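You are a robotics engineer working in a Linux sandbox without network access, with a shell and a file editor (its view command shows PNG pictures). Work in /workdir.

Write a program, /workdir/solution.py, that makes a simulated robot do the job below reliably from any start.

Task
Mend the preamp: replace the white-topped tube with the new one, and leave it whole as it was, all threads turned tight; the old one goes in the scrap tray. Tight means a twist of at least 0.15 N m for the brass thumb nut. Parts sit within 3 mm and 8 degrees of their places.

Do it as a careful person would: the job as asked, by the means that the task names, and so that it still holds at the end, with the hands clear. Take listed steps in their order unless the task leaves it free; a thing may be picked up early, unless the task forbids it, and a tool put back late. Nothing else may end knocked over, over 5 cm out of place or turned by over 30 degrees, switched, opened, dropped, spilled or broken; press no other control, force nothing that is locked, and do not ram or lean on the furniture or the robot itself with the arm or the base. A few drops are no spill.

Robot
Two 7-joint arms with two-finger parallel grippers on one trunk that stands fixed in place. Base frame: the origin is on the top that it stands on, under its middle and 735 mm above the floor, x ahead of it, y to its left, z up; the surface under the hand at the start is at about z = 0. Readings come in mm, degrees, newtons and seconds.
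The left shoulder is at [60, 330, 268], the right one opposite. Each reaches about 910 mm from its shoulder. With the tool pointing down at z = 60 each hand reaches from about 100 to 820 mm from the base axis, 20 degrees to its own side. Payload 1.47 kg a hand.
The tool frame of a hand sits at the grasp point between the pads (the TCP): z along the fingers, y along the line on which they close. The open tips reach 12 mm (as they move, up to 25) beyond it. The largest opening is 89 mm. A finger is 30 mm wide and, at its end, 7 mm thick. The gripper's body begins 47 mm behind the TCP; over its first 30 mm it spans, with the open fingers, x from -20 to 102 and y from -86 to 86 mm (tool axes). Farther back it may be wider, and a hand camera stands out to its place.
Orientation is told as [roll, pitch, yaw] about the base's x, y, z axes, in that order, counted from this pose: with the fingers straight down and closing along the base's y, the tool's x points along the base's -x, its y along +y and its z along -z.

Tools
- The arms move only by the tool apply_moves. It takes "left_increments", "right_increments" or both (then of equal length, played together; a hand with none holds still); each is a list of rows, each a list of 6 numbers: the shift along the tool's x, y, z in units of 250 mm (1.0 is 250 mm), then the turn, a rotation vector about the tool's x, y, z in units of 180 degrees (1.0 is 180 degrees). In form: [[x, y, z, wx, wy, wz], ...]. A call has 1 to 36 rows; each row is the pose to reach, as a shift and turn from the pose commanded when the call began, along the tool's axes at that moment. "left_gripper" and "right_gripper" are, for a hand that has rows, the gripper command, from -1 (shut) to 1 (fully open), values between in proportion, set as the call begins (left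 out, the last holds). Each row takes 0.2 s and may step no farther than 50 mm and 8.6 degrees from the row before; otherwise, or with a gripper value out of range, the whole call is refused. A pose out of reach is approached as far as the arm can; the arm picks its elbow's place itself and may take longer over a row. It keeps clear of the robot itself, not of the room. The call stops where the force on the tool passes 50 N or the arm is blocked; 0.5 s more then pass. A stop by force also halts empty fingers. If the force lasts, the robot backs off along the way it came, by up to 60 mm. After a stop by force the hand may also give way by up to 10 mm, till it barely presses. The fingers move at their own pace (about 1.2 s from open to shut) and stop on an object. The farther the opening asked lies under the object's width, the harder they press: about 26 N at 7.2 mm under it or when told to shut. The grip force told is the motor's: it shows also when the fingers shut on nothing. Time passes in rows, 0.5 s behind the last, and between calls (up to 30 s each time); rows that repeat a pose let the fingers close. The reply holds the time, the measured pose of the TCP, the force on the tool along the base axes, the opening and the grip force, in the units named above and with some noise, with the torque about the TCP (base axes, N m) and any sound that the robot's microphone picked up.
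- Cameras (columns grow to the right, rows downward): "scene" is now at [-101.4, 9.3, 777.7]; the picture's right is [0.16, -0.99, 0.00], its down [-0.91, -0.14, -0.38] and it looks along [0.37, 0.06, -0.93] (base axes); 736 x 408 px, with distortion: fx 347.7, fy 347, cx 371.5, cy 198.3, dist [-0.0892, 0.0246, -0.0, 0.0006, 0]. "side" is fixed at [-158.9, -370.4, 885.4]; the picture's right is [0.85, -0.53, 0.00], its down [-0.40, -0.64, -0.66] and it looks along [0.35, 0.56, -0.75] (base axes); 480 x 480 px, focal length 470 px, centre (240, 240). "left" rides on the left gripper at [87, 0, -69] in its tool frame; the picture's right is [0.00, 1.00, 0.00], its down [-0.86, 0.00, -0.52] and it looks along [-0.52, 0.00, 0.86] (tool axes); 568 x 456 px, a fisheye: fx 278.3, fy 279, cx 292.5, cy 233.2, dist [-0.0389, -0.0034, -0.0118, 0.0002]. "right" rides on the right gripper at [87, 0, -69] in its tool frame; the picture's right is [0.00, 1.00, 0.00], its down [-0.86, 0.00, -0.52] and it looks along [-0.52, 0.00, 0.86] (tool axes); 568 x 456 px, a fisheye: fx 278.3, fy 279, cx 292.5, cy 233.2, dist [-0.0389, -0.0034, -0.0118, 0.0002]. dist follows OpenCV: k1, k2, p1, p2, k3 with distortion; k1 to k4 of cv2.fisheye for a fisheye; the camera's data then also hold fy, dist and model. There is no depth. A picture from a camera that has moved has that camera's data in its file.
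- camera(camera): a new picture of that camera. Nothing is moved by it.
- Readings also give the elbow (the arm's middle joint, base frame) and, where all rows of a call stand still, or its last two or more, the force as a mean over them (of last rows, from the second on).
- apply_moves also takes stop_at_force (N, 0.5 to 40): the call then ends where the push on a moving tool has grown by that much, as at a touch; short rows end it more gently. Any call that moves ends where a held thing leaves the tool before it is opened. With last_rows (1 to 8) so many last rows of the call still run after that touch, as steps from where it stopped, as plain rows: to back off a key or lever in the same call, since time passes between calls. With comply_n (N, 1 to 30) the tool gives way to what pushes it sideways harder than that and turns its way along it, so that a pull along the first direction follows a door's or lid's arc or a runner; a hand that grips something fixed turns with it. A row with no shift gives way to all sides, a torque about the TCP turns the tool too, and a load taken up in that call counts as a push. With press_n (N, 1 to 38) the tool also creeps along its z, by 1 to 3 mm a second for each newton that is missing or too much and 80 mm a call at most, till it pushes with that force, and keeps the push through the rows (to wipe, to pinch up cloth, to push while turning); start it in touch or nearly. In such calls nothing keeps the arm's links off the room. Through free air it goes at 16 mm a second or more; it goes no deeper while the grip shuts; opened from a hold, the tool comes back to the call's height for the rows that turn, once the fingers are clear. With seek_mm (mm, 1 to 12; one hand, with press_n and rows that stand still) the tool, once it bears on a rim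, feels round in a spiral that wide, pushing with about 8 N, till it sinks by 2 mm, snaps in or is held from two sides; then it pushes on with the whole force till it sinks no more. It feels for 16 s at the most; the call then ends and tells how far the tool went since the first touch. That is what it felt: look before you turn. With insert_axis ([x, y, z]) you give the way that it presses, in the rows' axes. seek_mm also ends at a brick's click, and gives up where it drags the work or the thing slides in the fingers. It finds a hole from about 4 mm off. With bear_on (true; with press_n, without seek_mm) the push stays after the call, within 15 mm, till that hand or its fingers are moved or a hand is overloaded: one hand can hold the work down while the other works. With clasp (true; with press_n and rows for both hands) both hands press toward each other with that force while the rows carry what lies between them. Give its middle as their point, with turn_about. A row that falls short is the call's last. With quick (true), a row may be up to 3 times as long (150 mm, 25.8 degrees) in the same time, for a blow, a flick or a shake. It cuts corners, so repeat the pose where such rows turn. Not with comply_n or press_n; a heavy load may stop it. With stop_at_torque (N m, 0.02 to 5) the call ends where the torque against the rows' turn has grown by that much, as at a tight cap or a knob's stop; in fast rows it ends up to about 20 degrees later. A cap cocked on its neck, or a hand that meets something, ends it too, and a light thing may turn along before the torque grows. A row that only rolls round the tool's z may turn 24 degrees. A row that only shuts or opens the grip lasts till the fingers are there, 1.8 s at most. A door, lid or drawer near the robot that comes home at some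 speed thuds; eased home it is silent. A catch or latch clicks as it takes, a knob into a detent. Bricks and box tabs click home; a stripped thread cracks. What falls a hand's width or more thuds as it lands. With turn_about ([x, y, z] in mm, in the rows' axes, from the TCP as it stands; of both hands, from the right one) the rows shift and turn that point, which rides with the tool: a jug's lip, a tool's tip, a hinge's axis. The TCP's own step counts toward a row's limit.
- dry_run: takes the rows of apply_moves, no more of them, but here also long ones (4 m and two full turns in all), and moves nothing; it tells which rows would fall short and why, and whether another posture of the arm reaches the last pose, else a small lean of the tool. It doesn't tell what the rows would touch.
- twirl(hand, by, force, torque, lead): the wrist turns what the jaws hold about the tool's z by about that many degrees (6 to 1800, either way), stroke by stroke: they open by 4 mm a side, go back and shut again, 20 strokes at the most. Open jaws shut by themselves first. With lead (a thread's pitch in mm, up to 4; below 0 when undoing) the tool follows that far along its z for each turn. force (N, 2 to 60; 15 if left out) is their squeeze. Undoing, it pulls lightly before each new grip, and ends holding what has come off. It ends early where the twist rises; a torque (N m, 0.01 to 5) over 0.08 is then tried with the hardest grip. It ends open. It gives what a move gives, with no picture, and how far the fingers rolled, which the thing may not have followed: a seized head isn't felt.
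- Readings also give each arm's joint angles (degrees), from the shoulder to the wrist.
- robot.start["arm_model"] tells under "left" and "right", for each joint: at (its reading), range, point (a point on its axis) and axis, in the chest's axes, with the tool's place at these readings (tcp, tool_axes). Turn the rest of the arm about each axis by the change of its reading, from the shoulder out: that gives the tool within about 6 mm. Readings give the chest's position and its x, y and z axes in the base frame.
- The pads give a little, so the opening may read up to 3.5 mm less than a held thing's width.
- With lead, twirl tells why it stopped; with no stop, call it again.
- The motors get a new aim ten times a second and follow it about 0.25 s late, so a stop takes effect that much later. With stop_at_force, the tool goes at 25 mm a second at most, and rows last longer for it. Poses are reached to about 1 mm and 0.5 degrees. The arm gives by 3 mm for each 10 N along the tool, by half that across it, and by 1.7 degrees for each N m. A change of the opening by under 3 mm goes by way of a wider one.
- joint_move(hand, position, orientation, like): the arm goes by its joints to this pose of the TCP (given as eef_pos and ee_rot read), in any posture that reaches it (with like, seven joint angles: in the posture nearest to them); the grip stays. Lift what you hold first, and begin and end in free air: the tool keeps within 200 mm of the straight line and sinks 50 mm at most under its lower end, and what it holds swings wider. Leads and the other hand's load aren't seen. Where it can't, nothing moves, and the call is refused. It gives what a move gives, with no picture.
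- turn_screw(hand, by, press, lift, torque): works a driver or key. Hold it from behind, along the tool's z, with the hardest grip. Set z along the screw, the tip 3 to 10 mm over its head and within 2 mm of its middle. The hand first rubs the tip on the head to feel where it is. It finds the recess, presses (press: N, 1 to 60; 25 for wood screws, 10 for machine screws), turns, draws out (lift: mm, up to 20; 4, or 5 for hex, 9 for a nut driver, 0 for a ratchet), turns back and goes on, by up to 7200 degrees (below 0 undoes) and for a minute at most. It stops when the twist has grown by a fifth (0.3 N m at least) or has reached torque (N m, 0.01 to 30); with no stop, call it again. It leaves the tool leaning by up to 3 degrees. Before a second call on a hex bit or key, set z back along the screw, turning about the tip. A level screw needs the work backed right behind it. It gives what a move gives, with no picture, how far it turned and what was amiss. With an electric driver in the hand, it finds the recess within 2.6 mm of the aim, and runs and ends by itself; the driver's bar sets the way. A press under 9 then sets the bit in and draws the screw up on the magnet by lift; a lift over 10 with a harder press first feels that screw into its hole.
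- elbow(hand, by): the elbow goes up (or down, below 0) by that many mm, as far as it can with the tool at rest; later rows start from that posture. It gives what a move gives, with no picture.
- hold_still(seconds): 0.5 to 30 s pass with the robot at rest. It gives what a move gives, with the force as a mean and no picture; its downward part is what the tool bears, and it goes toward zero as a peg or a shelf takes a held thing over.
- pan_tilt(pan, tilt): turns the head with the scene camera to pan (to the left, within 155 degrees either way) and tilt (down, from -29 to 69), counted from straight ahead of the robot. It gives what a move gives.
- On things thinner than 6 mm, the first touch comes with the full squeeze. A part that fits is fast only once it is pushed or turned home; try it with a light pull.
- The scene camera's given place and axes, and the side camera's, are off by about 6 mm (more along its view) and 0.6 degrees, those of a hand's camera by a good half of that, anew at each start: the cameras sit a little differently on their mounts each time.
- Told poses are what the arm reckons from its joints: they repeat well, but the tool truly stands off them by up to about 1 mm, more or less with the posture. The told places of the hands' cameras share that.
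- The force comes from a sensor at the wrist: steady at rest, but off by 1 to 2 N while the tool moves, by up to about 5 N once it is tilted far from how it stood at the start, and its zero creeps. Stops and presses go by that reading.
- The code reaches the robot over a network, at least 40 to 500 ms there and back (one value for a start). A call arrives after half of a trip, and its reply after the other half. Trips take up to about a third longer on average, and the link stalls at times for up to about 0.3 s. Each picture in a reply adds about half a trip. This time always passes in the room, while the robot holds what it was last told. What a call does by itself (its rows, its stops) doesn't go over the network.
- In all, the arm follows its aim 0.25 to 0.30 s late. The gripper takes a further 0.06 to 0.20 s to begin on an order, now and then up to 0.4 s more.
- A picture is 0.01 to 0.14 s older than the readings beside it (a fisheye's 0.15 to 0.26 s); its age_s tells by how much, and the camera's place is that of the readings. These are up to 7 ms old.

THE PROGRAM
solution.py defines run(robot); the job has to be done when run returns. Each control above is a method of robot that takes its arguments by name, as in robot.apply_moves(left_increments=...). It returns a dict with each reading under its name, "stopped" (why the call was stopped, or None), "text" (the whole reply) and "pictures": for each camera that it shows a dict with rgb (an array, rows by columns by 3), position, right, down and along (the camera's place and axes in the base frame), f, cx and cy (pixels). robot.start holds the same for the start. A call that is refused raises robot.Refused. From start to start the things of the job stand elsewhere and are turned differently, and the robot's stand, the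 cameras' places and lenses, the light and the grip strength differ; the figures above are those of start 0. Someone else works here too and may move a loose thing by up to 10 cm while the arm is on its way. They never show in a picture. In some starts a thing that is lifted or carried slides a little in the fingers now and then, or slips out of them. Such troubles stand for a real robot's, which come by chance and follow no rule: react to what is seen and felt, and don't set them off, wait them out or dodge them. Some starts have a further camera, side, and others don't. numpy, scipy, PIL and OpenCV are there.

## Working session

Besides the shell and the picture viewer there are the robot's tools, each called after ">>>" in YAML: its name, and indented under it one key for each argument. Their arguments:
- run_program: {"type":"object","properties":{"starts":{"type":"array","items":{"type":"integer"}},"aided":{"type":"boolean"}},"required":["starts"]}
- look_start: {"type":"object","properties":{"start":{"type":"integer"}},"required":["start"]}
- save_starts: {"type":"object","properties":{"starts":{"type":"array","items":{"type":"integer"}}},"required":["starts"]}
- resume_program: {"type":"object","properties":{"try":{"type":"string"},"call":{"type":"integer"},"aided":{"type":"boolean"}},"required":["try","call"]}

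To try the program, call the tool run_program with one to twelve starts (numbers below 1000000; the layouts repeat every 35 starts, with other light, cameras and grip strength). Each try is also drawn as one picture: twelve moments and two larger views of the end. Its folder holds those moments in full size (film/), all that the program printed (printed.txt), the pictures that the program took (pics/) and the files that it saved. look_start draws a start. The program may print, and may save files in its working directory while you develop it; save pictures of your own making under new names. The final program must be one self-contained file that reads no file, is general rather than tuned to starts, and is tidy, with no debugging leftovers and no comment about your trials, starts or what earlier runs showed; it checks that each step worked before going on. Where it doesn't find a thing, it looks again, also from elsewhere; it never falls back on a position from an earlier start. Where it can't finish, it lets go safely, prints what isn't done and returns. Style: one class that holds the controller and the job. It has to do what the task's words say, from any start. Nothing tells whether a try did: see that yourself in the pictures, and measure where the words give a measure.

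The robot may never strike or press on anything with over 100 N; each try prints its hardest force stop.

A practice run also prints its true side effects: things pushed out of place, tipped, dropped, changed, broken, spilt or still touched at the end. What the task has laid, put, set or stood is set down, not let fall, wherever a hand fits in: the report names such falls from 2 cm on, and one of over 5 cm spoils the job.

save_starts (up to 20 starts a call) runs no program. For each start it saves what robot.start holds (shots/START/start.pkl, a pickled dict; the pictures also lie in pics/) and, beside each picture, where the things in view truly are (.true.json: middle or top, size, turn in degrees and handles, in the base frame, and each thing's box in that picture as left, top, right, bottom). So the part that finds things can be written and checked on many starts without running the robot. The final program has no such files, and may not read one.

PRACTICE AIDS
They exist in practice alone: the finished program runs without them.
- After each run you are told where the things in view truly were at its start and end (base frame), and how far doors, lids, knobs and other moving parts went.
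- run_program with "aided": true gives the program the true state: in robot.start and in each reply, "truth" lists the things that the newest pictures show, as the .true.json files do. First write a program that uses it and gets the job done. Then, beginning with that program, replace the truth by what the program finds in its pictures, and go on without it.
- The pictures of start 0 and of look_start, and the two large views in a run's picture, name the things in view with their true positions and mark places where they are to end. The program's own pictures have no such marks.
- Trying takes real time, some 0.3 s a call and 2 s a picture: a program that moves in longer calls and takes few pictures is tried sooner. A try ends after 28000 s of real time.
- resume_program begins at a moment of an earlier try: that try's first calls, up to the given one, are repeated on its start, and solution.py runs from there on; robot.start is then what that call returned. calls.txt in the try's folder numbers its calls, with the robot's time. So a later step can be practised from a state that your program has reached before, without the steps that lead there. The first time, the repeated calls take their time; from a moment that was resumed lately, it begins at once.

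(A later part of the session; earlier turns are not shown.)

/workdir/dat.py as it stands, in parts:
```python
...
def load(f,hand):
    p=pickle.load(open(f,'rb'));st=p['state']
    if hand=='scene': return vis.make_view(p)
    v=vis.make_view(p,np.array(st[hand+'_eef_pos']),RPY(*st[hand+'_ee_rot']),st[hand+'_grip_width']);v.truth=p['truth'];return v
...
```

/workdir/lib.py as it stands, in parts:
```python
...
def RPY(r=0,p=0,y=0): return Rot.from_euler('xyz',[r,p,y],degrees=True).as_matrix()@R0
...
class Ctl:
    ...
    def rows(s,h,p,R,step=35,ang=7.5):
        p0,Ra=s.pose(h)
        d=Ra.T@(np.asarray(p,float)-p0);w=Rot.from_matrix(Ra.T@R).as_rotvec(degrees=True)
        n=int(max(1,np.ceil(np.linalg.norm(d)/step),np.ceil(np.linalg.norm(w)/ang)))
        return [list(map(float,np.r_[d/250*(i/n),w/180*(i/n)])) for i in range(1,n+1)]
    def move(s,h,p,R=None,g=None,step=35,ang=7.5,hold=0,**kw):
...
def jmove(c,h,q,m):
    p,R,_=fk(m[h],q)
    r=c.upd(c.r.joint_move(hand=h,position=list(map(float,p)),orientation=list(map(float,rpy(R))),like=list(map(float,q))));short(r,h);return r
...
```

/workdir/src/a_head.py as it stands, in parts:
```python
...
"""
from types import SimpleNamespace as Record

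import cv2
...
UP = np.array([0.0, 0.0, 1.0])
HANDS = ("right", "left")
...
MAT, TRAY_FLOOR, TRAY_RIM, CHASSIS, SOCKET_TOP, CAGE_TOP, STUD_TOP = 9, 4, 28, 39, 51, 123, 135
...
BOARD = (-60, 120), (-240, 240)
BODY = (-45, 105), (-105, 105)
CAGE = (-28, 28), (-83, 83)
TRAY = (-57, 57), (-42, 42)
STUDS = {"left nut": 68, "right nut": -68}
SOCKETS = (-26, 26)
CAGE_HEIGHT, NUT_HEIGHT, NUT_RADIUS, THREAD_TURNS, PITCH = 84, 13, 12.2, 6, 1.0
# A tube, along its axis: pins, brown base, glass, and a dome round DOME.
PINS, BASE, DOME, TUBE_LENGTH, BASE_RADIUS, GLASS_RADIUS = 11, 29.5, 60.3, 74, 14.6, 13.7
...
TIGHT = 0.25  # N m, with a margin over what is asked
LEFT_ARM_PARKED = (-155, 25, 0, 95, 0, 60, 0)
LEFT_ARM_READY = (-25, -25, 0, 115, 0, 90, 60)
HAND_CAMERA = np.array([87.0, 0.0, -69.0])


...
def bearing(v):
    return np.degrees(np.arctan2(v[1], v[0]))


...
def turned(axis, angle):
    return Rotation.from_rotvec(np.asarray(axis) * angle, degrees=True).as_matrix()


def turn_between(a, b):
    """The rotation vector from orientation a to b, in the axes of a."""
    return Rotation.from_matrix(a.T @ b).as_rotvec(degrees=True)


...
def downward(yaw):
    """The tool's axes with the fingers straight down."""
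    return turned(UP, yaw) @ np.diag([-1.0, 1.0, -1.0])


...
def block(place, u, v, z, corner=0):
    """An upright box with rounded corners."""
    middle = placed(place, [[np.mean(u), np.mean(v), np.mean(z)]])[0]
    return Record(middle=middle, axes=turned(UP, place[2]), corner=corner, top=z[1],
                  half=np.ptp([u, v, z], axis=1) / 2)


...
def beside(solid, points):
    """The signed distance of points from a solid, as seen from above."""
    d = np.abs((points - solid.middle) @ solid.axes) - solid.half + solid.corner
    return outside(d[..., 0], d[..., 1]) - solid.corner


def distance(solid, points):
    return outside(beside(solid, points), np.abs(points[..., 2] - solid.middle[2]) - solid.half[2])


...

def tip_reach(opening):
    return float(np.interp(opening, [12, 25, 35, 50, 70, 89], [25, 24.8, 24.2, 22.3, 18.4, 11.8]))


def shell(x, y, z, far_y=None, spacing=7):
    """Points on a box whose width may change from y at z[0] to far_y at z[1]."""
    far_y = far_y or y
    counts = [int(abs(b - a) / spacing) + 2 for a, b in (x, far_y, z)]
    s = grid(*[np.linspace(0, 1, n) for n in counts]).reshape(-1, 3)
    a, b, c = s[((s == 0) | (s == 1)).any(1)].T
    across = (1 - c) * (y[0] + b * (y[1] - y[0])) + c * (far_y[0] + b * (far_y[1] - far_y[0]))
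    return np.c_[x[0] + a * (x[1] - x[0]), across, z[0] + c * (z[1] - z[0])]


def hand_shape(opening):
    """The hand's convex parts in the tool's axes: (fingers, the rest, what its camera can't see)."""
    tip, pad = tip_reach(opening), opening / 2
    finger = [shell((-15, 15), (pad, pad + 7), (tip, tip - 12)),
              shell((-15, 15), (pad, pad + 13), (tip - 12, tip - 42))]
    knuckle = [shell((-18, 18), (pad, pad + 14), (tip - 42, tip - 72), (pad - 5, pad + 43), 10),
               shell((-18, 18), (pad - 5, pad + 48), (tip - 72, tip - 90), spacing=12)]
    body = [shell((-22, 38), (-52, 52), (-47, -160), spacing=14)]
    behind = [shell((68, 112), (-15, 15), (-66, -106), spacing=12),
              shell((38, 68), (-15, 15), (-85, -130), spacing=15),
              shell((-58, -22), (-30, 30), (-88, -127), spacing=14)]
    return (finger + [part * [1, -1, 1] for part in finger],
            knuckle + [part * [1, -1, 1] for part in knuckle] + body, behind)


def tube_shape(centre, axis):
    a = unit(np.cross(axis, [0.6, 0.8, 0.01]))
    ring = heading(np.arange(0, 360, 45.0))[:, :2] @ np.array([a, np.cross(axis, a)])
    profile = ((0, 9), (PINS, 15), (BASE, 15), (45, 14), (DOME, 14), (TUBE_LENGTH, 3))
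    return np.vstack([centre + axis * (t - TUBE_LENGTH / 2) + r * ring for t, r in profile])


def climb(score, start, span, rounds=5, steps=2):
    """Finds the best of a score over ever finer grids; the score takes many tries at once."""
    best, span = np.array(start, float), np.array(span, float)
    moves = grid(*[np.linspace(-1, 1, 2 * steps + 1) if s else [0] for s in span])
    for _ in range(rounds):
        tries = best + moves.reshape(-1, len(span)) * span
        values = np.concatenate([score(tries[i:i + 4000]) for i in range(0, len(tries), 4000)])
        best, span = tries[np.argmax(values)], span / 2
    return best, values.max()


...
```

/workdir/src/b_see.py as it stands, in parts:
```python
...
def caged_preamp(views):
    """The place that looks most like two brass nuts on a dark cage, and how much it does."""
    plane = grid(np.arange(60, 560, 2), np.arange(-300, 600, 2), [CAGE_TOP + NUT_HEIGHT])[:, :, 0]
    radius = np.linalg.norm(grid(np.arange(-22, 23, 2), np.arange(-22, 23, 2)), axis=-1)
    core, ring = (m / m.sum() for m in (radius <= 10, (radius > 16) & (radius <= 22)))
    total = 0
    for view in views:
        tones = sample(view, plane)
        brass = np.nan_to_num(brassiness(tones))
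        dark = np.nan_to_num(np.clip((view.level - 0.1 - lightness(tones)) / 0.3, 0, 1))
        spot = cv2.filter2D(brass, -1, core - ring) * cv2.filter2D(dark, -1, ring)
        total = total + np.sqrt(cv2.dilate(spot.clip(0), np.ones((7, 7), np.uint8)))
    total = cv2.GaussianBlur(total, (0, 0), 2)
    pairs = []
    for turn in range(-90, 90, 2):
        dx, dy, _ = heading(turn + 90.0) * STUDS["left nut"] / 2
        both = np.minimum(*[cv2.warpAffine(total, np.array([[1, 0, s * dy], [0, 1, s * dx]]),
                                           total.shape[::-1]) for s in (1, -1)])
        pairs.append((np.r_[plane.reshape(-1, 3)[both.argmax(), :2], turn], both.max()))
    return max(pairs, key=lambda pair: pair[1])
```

View /workdir/v/m.png

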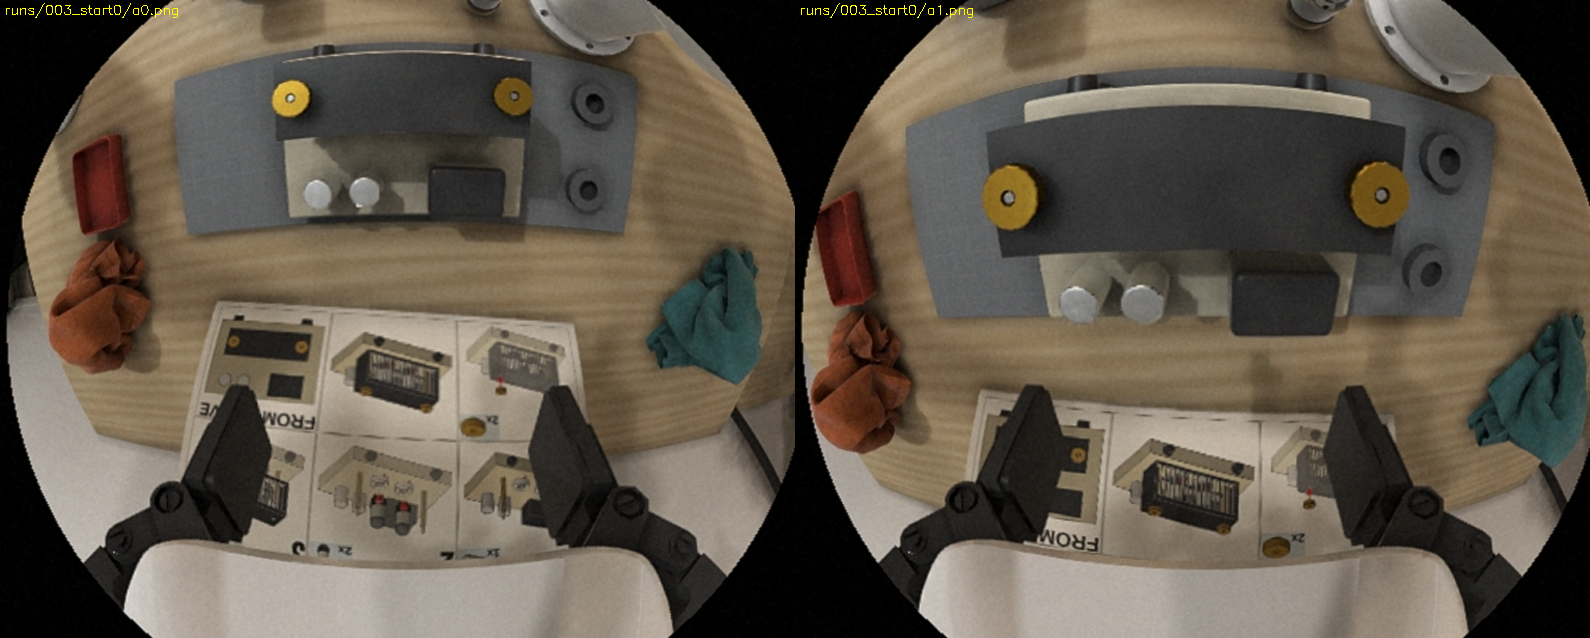

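```bash
cd /workdir && python3 - <<'E'
import pickle,glob,numpy as np
for f in sorted(glob.glob('runs/011_start0/e*.pkl'))+sorted(glob.glob('runs/014_start10/*.pkl'))+sorted(glob.glob('runs/014_start13/[NL]*.pkl')):
    s=pickle.load(open(f,'rb'))['state'];h='left' if f.split('/')[-1][0] in 'LN' else 'right'
    print(f[5:],s[h+'_eef_pos'],s[h+'_ee_rot'][2],s[h+'_joint angles'],s[h+'_elbow'])
E
grep -h -i "joint angles" runs/011_start0/printed.txt | cut -c1-420 | head -5; grep -h -i -A3 "dry\|reach" runs/00[3-9]*/printed.txt runs/01[0-3]*/printed.txt | cut -c1-300 | head -20
```

```text
011_start0/e0.pkl [194.8, 123.4, 219.9] -89.9 [56.2, 1.2, 17.4, 117.0, -0.4, 61.8, -16.3] [78.2, -274.9, 560.1]
011_start0/e1.pkl [228.8, -220.1, 219.0] -0.3 [57.9, -63.1, -18.9, 161.0, -16.9, 81.1, -127.9] [-52.1, -541.8, 445.1]
011_start0/e2.pkl [229.4, -220.5, 200.4] -0.2 [57.0, -62.9, -19.9, 163.9, -17.9, 78.1, -128.4] [-55.0, -539.9, 445.0]
011_start0/e3.pkl [260.1, 122.6, 166.1] 0.3 [74.7, 8.9, -8.9, 116.9, 1.6, 54.6, -115.3] [92.8, -239.1, 549.9]
011_start0/e4.pkl [195.3, 124.0, 164.5] 0.0 [78.4, 4.6, -4.9, 122.7, 0.0, 52.2, -106.6] [79.8, -257.0, 556.0]
011_start0/e5.pkl [193.8, 124.3, 109.0] -60.3 [84.9, 10.5, -11.6, 125.4, 3.3, 44.6, -48.7] [79.9, -227.1, 546.9]
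011_start0/e6.pkl [194.9, -29.6, 199.4] 0.0 [85.9, -27.4, -18.5, 146.5, -9.8, 60.0, -105.7] [69.9, -421.0, 551.0]
014_start10/L0.pkl [374.7, 449.7, 289.6] -0.1 [-52.0, -31.1, 24.9, 132.6, 12.7, 76.5, 146.6] [8.8, 228.7, 544.1]
014_start10/L1.pkl [345.2, 580.8, 290.2] 90.0 [-144.2, -77.1, 53.3, 119.8, 58.6, 113.0, 175.2] [311.0, 201.0, 364.1]
014_start10/L2.pkl [334.7, 567.5, 290.0] 108.3 [-175.3, -106.6, 29.5, 117.9, 73.5, 150.6, 175.1] [355.2, 331.9, 228.0]
014_start10/L3.pkl [334.0, 566.5, 289.9] 108.8 [-175.2, -106.6, 29.4, 118.1, 73.3, 150.7, 175.4] [354.9, 331.0, 228.0]
014_start10/N0.pkl [333.0, 566.1, 290.1] 108.8 [-175.2, -106.6, 29.5, 118.2, 73.1, 150.7, 175.2] [354.9, 331.0, 228.0]
014_start10/N1.pkl [332.2, 565.9, 289.9] 109.3 [-175.2, -106.7, 29.4, 118.4, 72.9, 150.7, 175.4] [354.9, 331.0, 228.0]
014_start10/N2.pkl [329.9, 571.1, 270.0] 109.3 [-175.4, -110.1, 30.6, 121.1, 75.3, 150.7, 175.7] [352.1, 333.0, 209.9]
014_start10/R0.pkl [255.2, 189.8, 260.1] 0.0 [51.7, 16.7, 20.9, 91.6, -6.1, 73.0, -106.5] [127.0, -214.9, 534.8]
014_start10/R1.pkl [285.7, 240.2, 210.2] 39.9 [49.7, 31.1, 25.5, 80.5, -13.5, 71.2, -143.6] [167.0, -169.1, 494.2]
014_start10/R2.pkl [275.1, 249.1, 210.1] -89.9 [66.5, 30.3, 4.4, 78.6, -2.6, 71.2, -18.9] [132.9, -151.1, 493.8]
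014_start10/R3.pkl [245.4, 250.4, 210.1] 179.8 [79.9, 28.5, -10.1, 81.8, 5.2, 70.0, 69.4] [101.9, -148.9, 500.9]
014_start10/R4.pkl [274.4, 230.6, 260.1] 110.2 [84.2, 26.3, -20.4, 78.3, 9.1, 76.7, 133.5] [95.9, -159.1, 509.0]
014_start10/S0.pkl [299.7, -99.4, 329.9] 0.0 [40.0, -28.5, 3.0, 126.9, 1.5, 81.6, -137.6] [-13.1, -388.1, 551.1]
014_start13/L0.pkl [374.8, 400.5, 290.3] 0.0 [-65.7, -42.8, 39.0, 133.8, 25.5, 82.5, 141.6] [19.9, 161.8, 510.9]
014_start13/L1.pkl [345.7, 529.7, 289.4] 90.1 [-140.4, -85.3, 47.8, 123.7, 59.1, 120.8, 175.5] [308.1, 176.0, 327.0]
014_start13/L2.pkl [336.1, 516.4, 289.3] 110.2 [-171.8, -109.8, 24.6, 121.4, 67.8, 155.0, 175.4] [352.0, 310.0, 213.0]
014_start13/L3.pkl [336.1, 516.2, 289.3] 110.2 [-171.8, -109.8, 24.6, 121.4, 67.8, 155.0, 175.4] [352.1, 309.9, 213.9]
014_start13/N0.pkl [336.1, 516.2, 289.3] 110.2 [-171.8, -109.8, 24.6, 121.4, 67.8, 155.0, 175.4] [352.1, 309.9, 213.9]
014_start13/N1.pkl [336.1, 516.2, 289.3] 110.2 [-171.8, -109.8, 24.6, 121.4, 67.8, 155.0, 175.4] [352.1, 309.9, 213.9]
014_start13/N2.pkl [329.0, 490.7, 272.4] 110.2 [-167.2, -113.5, 24.7, 126.6, 64.9, 155.0, 175.3] [345.0, 287.9, 195.1]
right hand would fall short: row 9, 10, 11, 12, 13 (row 9: the arm would meet the other arm; short by 24.0 mm and 8.0 degrees; no clear posture reaches the last pose from here; it does with the tool turned by [21.0, 21.0, 0.0] degrees about the base axes)
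--
[0, 0, 45] right hand would fall short: row 2, 3 (row 2: the arm would meet the other arm; short by 18.0 mm and 0.0 degrees; no clear posture reaches the last pose from here; it does with the tool turned by [11.0, 11.0, 0.0] degrees about the base axes)
[20, 0, 0] every row is in reach
[30, 0, 0] every row is in reach
[20, 0, 90] right hand would fall short: row 2, 3 (row 2: joint 1, 7 at its end (1 is at the shoulder); short by 29.0 mm and 0.0 degrees; another posture of the arm reaches the last pose)
[30, 15, 0] every row is in reach
```

```bash
cd /workdir && cat > solution.py <<'E'
import sys
sys.path.insert(0,'/workdir')
from lib import *
def run(robot):
    c=Ctl(robot);m=robot.start['arm_model']
    import builtins,lib
    lib.print=lambda *a,**k:None
    def show(t):
        l=c.last;print(t,l['right_eef_pos'],l['right_ee_rot'],l['right_joint angles'],l['right_elbow'],l['stopped'])
    def dry(p,R):
        print('  dry',robot.dry_run(right_increments=c.rows('right',p,R,step=40,ang=20))['text'][:260])
    c.move('right',[330,-100,260],RPY(0,0,-90));show('a')
    for p in ([260,-290,200],[260,-290,70],[260,-290,140],[245,-290,140],[245,-290,70],[245,-290,140],[215,-290,140],[215,-290,70],[215,-290,140],[330,-100,260]):
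        dry(p,RPY(0,0,-90));c.move('right',p,RPY(0,0,-90));show(p)
    for h,q in (('right',[-20,-35,0,120,0,85,0]),('left',[-25,-20,0,105,0,95,0]),('left',[-155,25,0,95,0,60,0]),('right',[45,-10,0,105,0,85,0]),('right',[-20,-35,0,120,0,85,0]),('left',[-25,-20,0,105,0,95,0])):
        r=jmove(c,h,q,m);print(h,r['time'],r[h+'_eef_pos'],r[h+'_ee_rot'],r[h+'_joint angles'],r['stopped'])
E
```

```text
(no output)
```

>>> run_program:
  starts: [0]
  aided: true

```text
start 0: the program ran to its end; ended at 49 s after 27 calls; force stops 0; side effects: none; picture: runs/019_start0/film.png
truly, at the start (base frame, mm): tube cage middle [195.0, 150.0, 81.0], turned -90.0 degrees; tube middle [195.0, 176.0, 77.0], turned -90.0 degrees; tube middle [87.0, 220.0, 37.0], turned 159.0 degrees; brass thumb nut middle [195.0, 218.0, 129.0], turned -90.0 degrees; brass thumb nut middle [195.0, 82.0, 129.0], turned -90.0 degrees; white-topped tube middle [195.0, 124.0, 77.0], turned -90.0 degrees; scrap tray top [229.0, -220.0, 4.0], turned -89.0 degrees; teal band t-shirt middle [405.0, 572.0, 36.0], its own corners (two of the hem, then the upper outer ends) [[326.0, 572.0, 2.0], [398.0, 583.0, 2.0], [452.0, 479.0, 1.0], [350.0, 655.0, 1.0]], the middle of its top edge [487.0, 559.0, 5.0], 19% lying open; preamp leaflet middle [511.0, 132.0, 133.0], turned -94.0 degrees; tube preamp middle [219.0, 150.0, 72.0], turned -90.0 degrees; preamp board middle [225.0, 150.0, 12.0], turned -90.0 degrees
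truly, at the end (base frame, mm): tube cage middle [195.0, 150.0, 81.0], turned -90.0 degrees; tube middle [195.0, 176.0, 77.0], turned -90.0 degrees; tube middle [87.0, 220.0, 37.0], turned 159.0 degrees; brass thumb nut middle [195.0, 218.0, 129.0], turned -90.0 degrees; brass thumb nut middle [195.0, 82.0, 129.0], turned -90.0 degrees; white-topped tube middle [195.0, 124.0, 77.0], turned -90.0 degrees; scrap tray top [229.0, -220.0, 4.0], turned -89.0 degrees; teal band t-shirt middle [405.0, 572.0, 36.0], its own corners (two of the hem, then the upper outer ends) [[326.0, 572.0, 2.0], [398.0, 583.0, 2.0], [452.0, 479.0, 1.0], [350.0, 655.0, 1.0]], the middle of its top edge [487.0, 559.0, 5.0], 19% lying open; orange band t-shirt middle [395.0, -272.0, 36.0], its own corners (two of the hem, then the upper outer ends) [[474.0, -273.0, 2.0], [402.0, -283.0, 2.0], [348.0, -180.0, 1.0], [450.0, -355.0, 1.0]], the middle of its top edge [313.0, -259.0, 5.0], 19% lying open
a [330.4, -100.0, 260.5] [-0.1, 0.2, -89.9] [35.4, -23.7, 4.2, 134.6, 2.1, 68.9, -51.6] [1.1, -367.1, 557.0] None
  dry every row is in reach
[260, -290, 200] [259.4, -289.9, 199.3] [0.2, 0.0, -90.2] [24.1, -59.9, -10.7, 164.5, -9.6, 75.1, -68.7] [-144.0, -432.1, 459.0] None
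  dry every row is in reach
[260, -290, 70] [258.7, -290.6, 70.5] [-0.4, -0.3, -90.2] [21.2, -43.2, -15.4, 180.0, -15.6, 43.7, -68.5] [-87.1, -402.1, 516.0] None
  dry every row is in reach
[260, -290, 140] [260.6, -290.5, 140.5] [0.2, 0.3, -89.7] [22.8, -56.7, -13.4, 173.0, -12.2, 63.2, -69.4] [-135.0, -424.9, 470.9] None
  dry every row is in reach
[245, -290, 140] [245.4, -289.9, 139.9] [0.0, -0.3, -90.1] [22.8, -61.7, -11.7, 174.9, -11.5, 66.8, -68.1] [-151.1, -430.1, 451.9] None
  dry every row is in reach
[245, -290, 70] [244.7, -289.7, 70.3] [-0.1, 0.3, -89.7] [37.7, -55.8, -41.6, 180.8, -41.5, 55.0, -52.2] [-93.0, -492.1, 465.0] None
  dry every row is in reach
[245, -290, 140] [245.2, -289.5, 139.5] [0.2, -0.3, -90.2] [41.3, -67.8, -30.9, 173.7, -30.1, 73.3, -51.8] [-113.1, -518.1, 419.9] None
  dry every row is in reach
[215, -290, 140] [214.3, -290.3, 139.5] [0.1, 0.2, -90.2] [39.4, -79.9, -27.2, 177.7, -27.0, 81.8, -51.6] [-141.2, -526.0, 364.9] None
  dry every row is in reach
[215, -290, 70] [215.1, -289.1, 71.3] [-0.3, 0.6, -89.8] [60.8, -113.5, -75.1, 181.1, -74.1, 112.9, -28.1] [-30.0, -594.0, 163.8] None
  dry every row is in reach
[215, -290, 140] [214.6, -289.9, 139.7] [0.3, -0.8, -90.1] [71.3, -101.7, -47.6, 173.4, -49.4, 106.7, -23.7] [3.0, -621.2, 243.1] None
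  dry every row is in reach
[330, -100, 260] [330.0, -99.7, 259.1] [-0.1, -0.2, -89.8] [120.2, -56.2, -56.4, 130.7, -43.7, 89.4, -9.2] [212.0, -504.2, 454.9] None
right 30.3 [367.4, -441.6, 415.7] [0.2, 9.9, 160.2] [-19.5, -34.9, -0.2, 119.9, -0.3, 85.1, 0.2] None
left 34.4 [386.0, 481.9, 422.0] [0.1, 0.0, -155.2] [-25.7, -19.9, 0.5, 104.9, 0.3, 95.1, -0.4] None
left 39.2 [-468.1, 577.2, 161.4] [0.0, -0.2, -24.9] [-151.6, 25.2, -4.0, 94.6, 1.9, 60.5, -1.1] None
right 42.0 [359.9, -29.6, 366.3] [0.2, 0.1, -134.9] [45.5, -10.1, -0.3, 105.2, -0.3, 84.9, 0.2] None
right 44.6 [366.7, -442.0, 415.6] [-0.1, 10.3, 160.1] [-19.2, -35.3, -0.6, 120.3, -0.3, 84.8, 0.2] None
left 49.2 [386.3, 482.7, 422.1] [-0.1, -0.1, -155.1] [-24.7, -19.8, -0.2, 104.7, -0.2, 95.2, 0.0] None
```

```bash
cd /workdir && python3 - <<'E'
import re
s=open('src/a_head.py').read()
s=s.replace('''from types import SimpleNamespace as Record
''','''from functools import lru_cache, partial
from itertools import chain, islice
from types import SimpleNamespace as Record
''')
s=s.replace('''LEFT_ARM_PARKED = (-155, 25, 0, 95, 0, 60, 0)
LEFT_ARM_READY = (-25, -25, 0, 115, 0, 90, 60)
HAND_CAMERA = np.array([87.0, 0.0, -69.0])
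''','''# Joint angles of an arm that is out of the way, and of one that is about to work.
PARKED = {"right": (-20, -30, 0, 120, 0, 90, 0), "left": (-155, 25, 0, 95, 0, 60, 0)}
READY = {"right": (45, -10, 0, 105, 0, 85, 0), "left": (-25, -20, 0, 105, 0, 95, 0)}
HAND_CAMERA = np.array([87.0, 0.0, -69.0])
ROW_UNITS = np.array([250, 250, 250, 180, 180, 180])
WIDE_OPEN, HOVER = 89, 70
''')
s=s.replace('''STUDS = {"left nut": 68, "right nut": -68}
SOCKETS = (-26, 26)
''','''STUD_V, SOCKET_V = 68, 26
''')
s=s.replace('''BODY = (-45, 105), (-105, 105)
''','''BODY = (-45, 105), (-105, 105)
TRANSFORMER = (56, 98), (19, 80)
''')
# hand shape and arm model move to their own section
i=s.index('def tip_reach'); j=s.index('def shell'); k=s.index('def hand_shape'); l=s.index('def tube_shape')
tip,shell,hand=s[i:j],s[j:k],s[k:l]
s=s[:i]+shell+s[l:]
s=s.replace('''def climb(score''','''def tube_solid(tube):
    level = np.hypot(*tube.axis[:2])
    length, height = 15 + 22 * level, 15 + 22 * abs(tube.axis[2])
    return block((*tube.centre[:2], bearing(tube.axis)), (-length, length), (-15, 15),
                 (tube.centre[2] - height, tube.centre[2] + height), 15)


def climb(score''')
open('src/a_head.py','w').write(s)
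b=open('src/b_see.py').read().replace('STUDS["left nut"]','STUD_V')
open('src/b_see.py','w').write(b)
open('src/a_robot.py','w').write('''# ---------------------------------------------------------------------------------- hand and arm

def pose(position, tool, opening=WIDE_OPEN, cost=0.0):
    """A pose of the hand; where there is a choice, those of low cost come first."""
    return Record(position=np.array(position, float), tool=tool, opening=opening, cost=cost)


def shifted(goal, step):
    return pose(goal.position + step, goal.tool, goal.opening, goal.cost)


def raised(goal, height):
    return shifted(goal, UP * height)


def between(a, b, share):
    return pose(a.position + (b.position - a.position) * share,
                a.tool @ turned(turn_between(a.tool, b.tool), share))


'''+tip+hand+'''@lru_cache(None)
def hand_points(opening):
    """Points on the hand, and the room that each of them needs."""
    fingers, body, behind = hand_shape(opening)
    fingers, rest = np.vstack(fingers), np.vstack(body + behind)
    return np.vstack([fingers, rest]), np.repeat([2, 7], [len(fingers), len(rest)])


def hand_room(goal, solids, load=None):
    """How much more room than they need the hand and its load have at a pose."""
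    points, needs = hand_points(round(goal.opening))
    over_mat = (goal.position[2] + points @ goal.tool[2] - MAT - needs)[needs > 2].min()
    if load is not None:
        points, needs = np.vstack([points, load]), np.r_[needs, np.full(len(load), 6)]
    points = goal.position + points @ goal.tool.T
    near = [solid for solid in solids if beside(solid, goal.position) < 220]
    return min([over_mat] + [(distance(solid, points) - needs).min() for solid in near])


def arm_at(model, angles):
    """The arm's joints and its tool's pose at these joint angles."""
    angles = np.array(angles, float)
    turn, shift, joints, axes = np.eye(3), model.chest, [], []
    steps = turned(model.axis, (angles - model.at)[:, None])
    for point, axis, step in zip(model.point, model.axis, steps):
        joints.append(turn @ point + shift)
        axes.append(turn @ axis)
        turn = turn @ step
        shift = joints[-1] - turn @ point
    arm = pose(turn @ model.tcp + shift, turn @ model.tool_axes.T)
    arm.angles, arm.joints, arm.axes = angles, np.array(joints), np.array(axes)
    return arm


def posture(model, goal):
    """The arm as near to a pose as it gets with its elbow up; "fits" tells if it gets there."""
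    upright = np.array([0, 0, 0.02, 0, 0, 0])

    def misses(angles):
        arm = arm_at(model, np.r_[angles, 0])
        return np.r_[arm.position - goal.position, 200 * (arm.tool - goal.tool)[:, 2], upright @ angles]

    def slopes(angles):
        arm = arm_at(model, np.r_[angles, 0])
        motion = np.c_[np.cross(arm.axes, arm.position - arm.joints),
                       200 * np.cross(arm.axes, arm.tool[:, 2])]
        return np.vstack([np.radians(motion[:6]).T, upright])

    low, high = np.array([[-130, -85, -42, 25, -110, 15], [130, 90, 42, 180, 110, 165]])
    swing = bearing(goal.position - 200 * goal.tool[:, 2] - model.point[0]) * model.axis[0, 2]
    start = np.clip([swing, -10, 0, 110, 0, 80], low + 1, high - 1)
    best = least_squares(misses, start, slopes, (low, high), ftol=1e-3, max_nfev=40)
    arm = arm_at(model, np.r_[best.x, 0])
    roll = turn_between(arm.tool, goal.tool)[2] * np.sign(arm.axes[6] @ arm.tool[:, 2])
    arm = arm_at(model, np.r_[best.x, roll])
    arm.fits = np.linalg.norm(best.fun[:6]) < 1.5 and abs(roll) < 165
    return arm


def arm_room(arm, solids):
    """How much room the forearm and the wrist have."""
    bends = [arm.joints[3], arm.joints[5], arm.position - 247 * arm.tool[:, 2],
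             arm.position - 170 * arm.tool[:, 2]]
    spine = np.vstack([np.linspace(a, b, 5)[1:] for a, b in zip(bends, bends[1:])])
    return min([spine[:, 2].min() - MAT] + [distance(solid, spine).min() for solid in solids]) - 55


def tube_grasps(tube):
    """Ways to take a tube between the fingers, with the hand leaning along them."""
    tilt = np.degrees(np.arccos(tube.axis[2]))
    if tilt == 0:
        choices = [(yaw, 53, 45, 0) for yaw in range(0, 360, 15)]
    else:
        choices = [(bearing(tube.axis) + flip + skew, along, opening, abs(skew) / 3 + (48 - along) / 5)
                   for flip in (0, 180) for skew in (0, -12, 12) for along in (48, 36)
                   for opening in (54, 42) if opening > 45 or not skew]
    grasps = []
    for yaw, along, opening, cost in choices:
        for lean in range(-60, 61, 15):
            tool = downward(yaw) @ turned((0, 1, 0), lean)
            fingers = tool[:, 2]
            position = tube.centre + tube.axis * (along - TUBE_LENGTH / 2) - 12 * fingers
            if tilt > 65:  # The fingers' corners have to stay off what the tube lies on.
                position += UP * (12.8 * abs(fingers[2]) + 15 * abs(tool[2, 0]) - 11)
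            grasps.append(pose(position, tool, opening, cost + (lean / 15) ** 2 / 2 + abs(lean) / 10
                               + 2 * (tilt > 0 and opening < 45)))
    return grasps


''')
E
cat > build.py <<'E'
import sys
parts=[open(f'/workdir/src/{n}.py').read().rstrip('\n')+'\n' for n in('a_head','a_robot','b_see','c_job')]
code='\n\n'.join(parts)
open('/workdir/job.py','w').write(code)
if len(sys.argv)>1 and sys.argv[1]=='clean': open('/workdir/solution.py','w').write(code)
elif len(sys.argv)>1: open('/workdir/solution.py','w').write(code+'\n\nRESUME=%r\n'%(sys.argv[2] if len(sys.argv)>2 else None)+open('/workdir/src/debug.py').read())
E
echo "" > src/c_job.py; python3 build.py; cat > t7.py <<'E'
from job import *
import pickle,time
st=pickle.load(open('shots/0/start.pkl','rb'))
M={h:Record(chest=np.array(st['chest position']),**{k:np.array(v,float) for k,v in st['arm_model'][h].items()}) for h in HANDS}
np.set_printoptions(precision=1,suppress=True)
t=time.time()
for h,p,y,l in [('right',(260,-290,70),-90,0),('right',(245,-290,70),-90,0),('right',(215,-290,70),-90,0),('right',(245,318,151),-90,0),('right',(245,224,105),52,0),('right',(245,318,220),120,0),('left',(223,383,70),180,30),('left',(223,383,70),200,-30),('left',(331,598,30),120,45),('right',(155,404,30),80,30),('right',(155,404,30),80,-30),('right',(195,124,105),-90,0)]:
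    a=posture(M[h],pose(p,downward(y)@turned((0,1,0),l)));print(h,p,y,l,a.fits,a.angles)
print((time.time()-t)/12,len(hand_points(45)[0]))
E
python3 t7.py
```

```text
right (260, -290, 70) -90 0 True [  0.4 -43.2  17.2 180.   17.2  43.2 -89.6]
right (245, -290, 70) -90 0 False [ -14.8  -54.7   42.   180.    41.8   55.2 -104.6]
right (215, -290, 70) -90 0 False [ -14.1  -60.4   42.   180.    40.4   64.3 -103.3]
right (245, 318, 151) -90 0 True [ 74.1  46.4  -0.   61.9   0.   71.7 -15.9]
right (245, 224, 105) 52 0 True [  71.5   29.2    0.    98.1    0.    52.6 -160.5]
right (245, 318, 220) 120 0 True [ 74.1  46.4   0.   50.6   0.   83.  134.1]
left (223, 383, 70) 180 30 False [-82.5 -61.2  42.  180.   65.2  74.9 -94.4]
left (223, 383, 70) 200 -30 True [-18.8 -15.   -0.  161.5   0.7  63.5   0.7]
left (331, 598, 30) 120 45 True [ -63.7   24.1   -0.   126.8   40.6   64.8 -153.4]
right (155, 404, 30) 80 30 False [  80.2   77.4    9.    25.    -7.3   86.9 -173. ]
right (155, 404, 30) 80 -30 True [  72.5   53.1   11.3   84.1  -30.2   15.  -155.8]
right (195, 124, 105) -90 0 True [ 73.4  10.6   0.  125.8   0.   43.6 -16.6]
0.007202088832855225 1178
```

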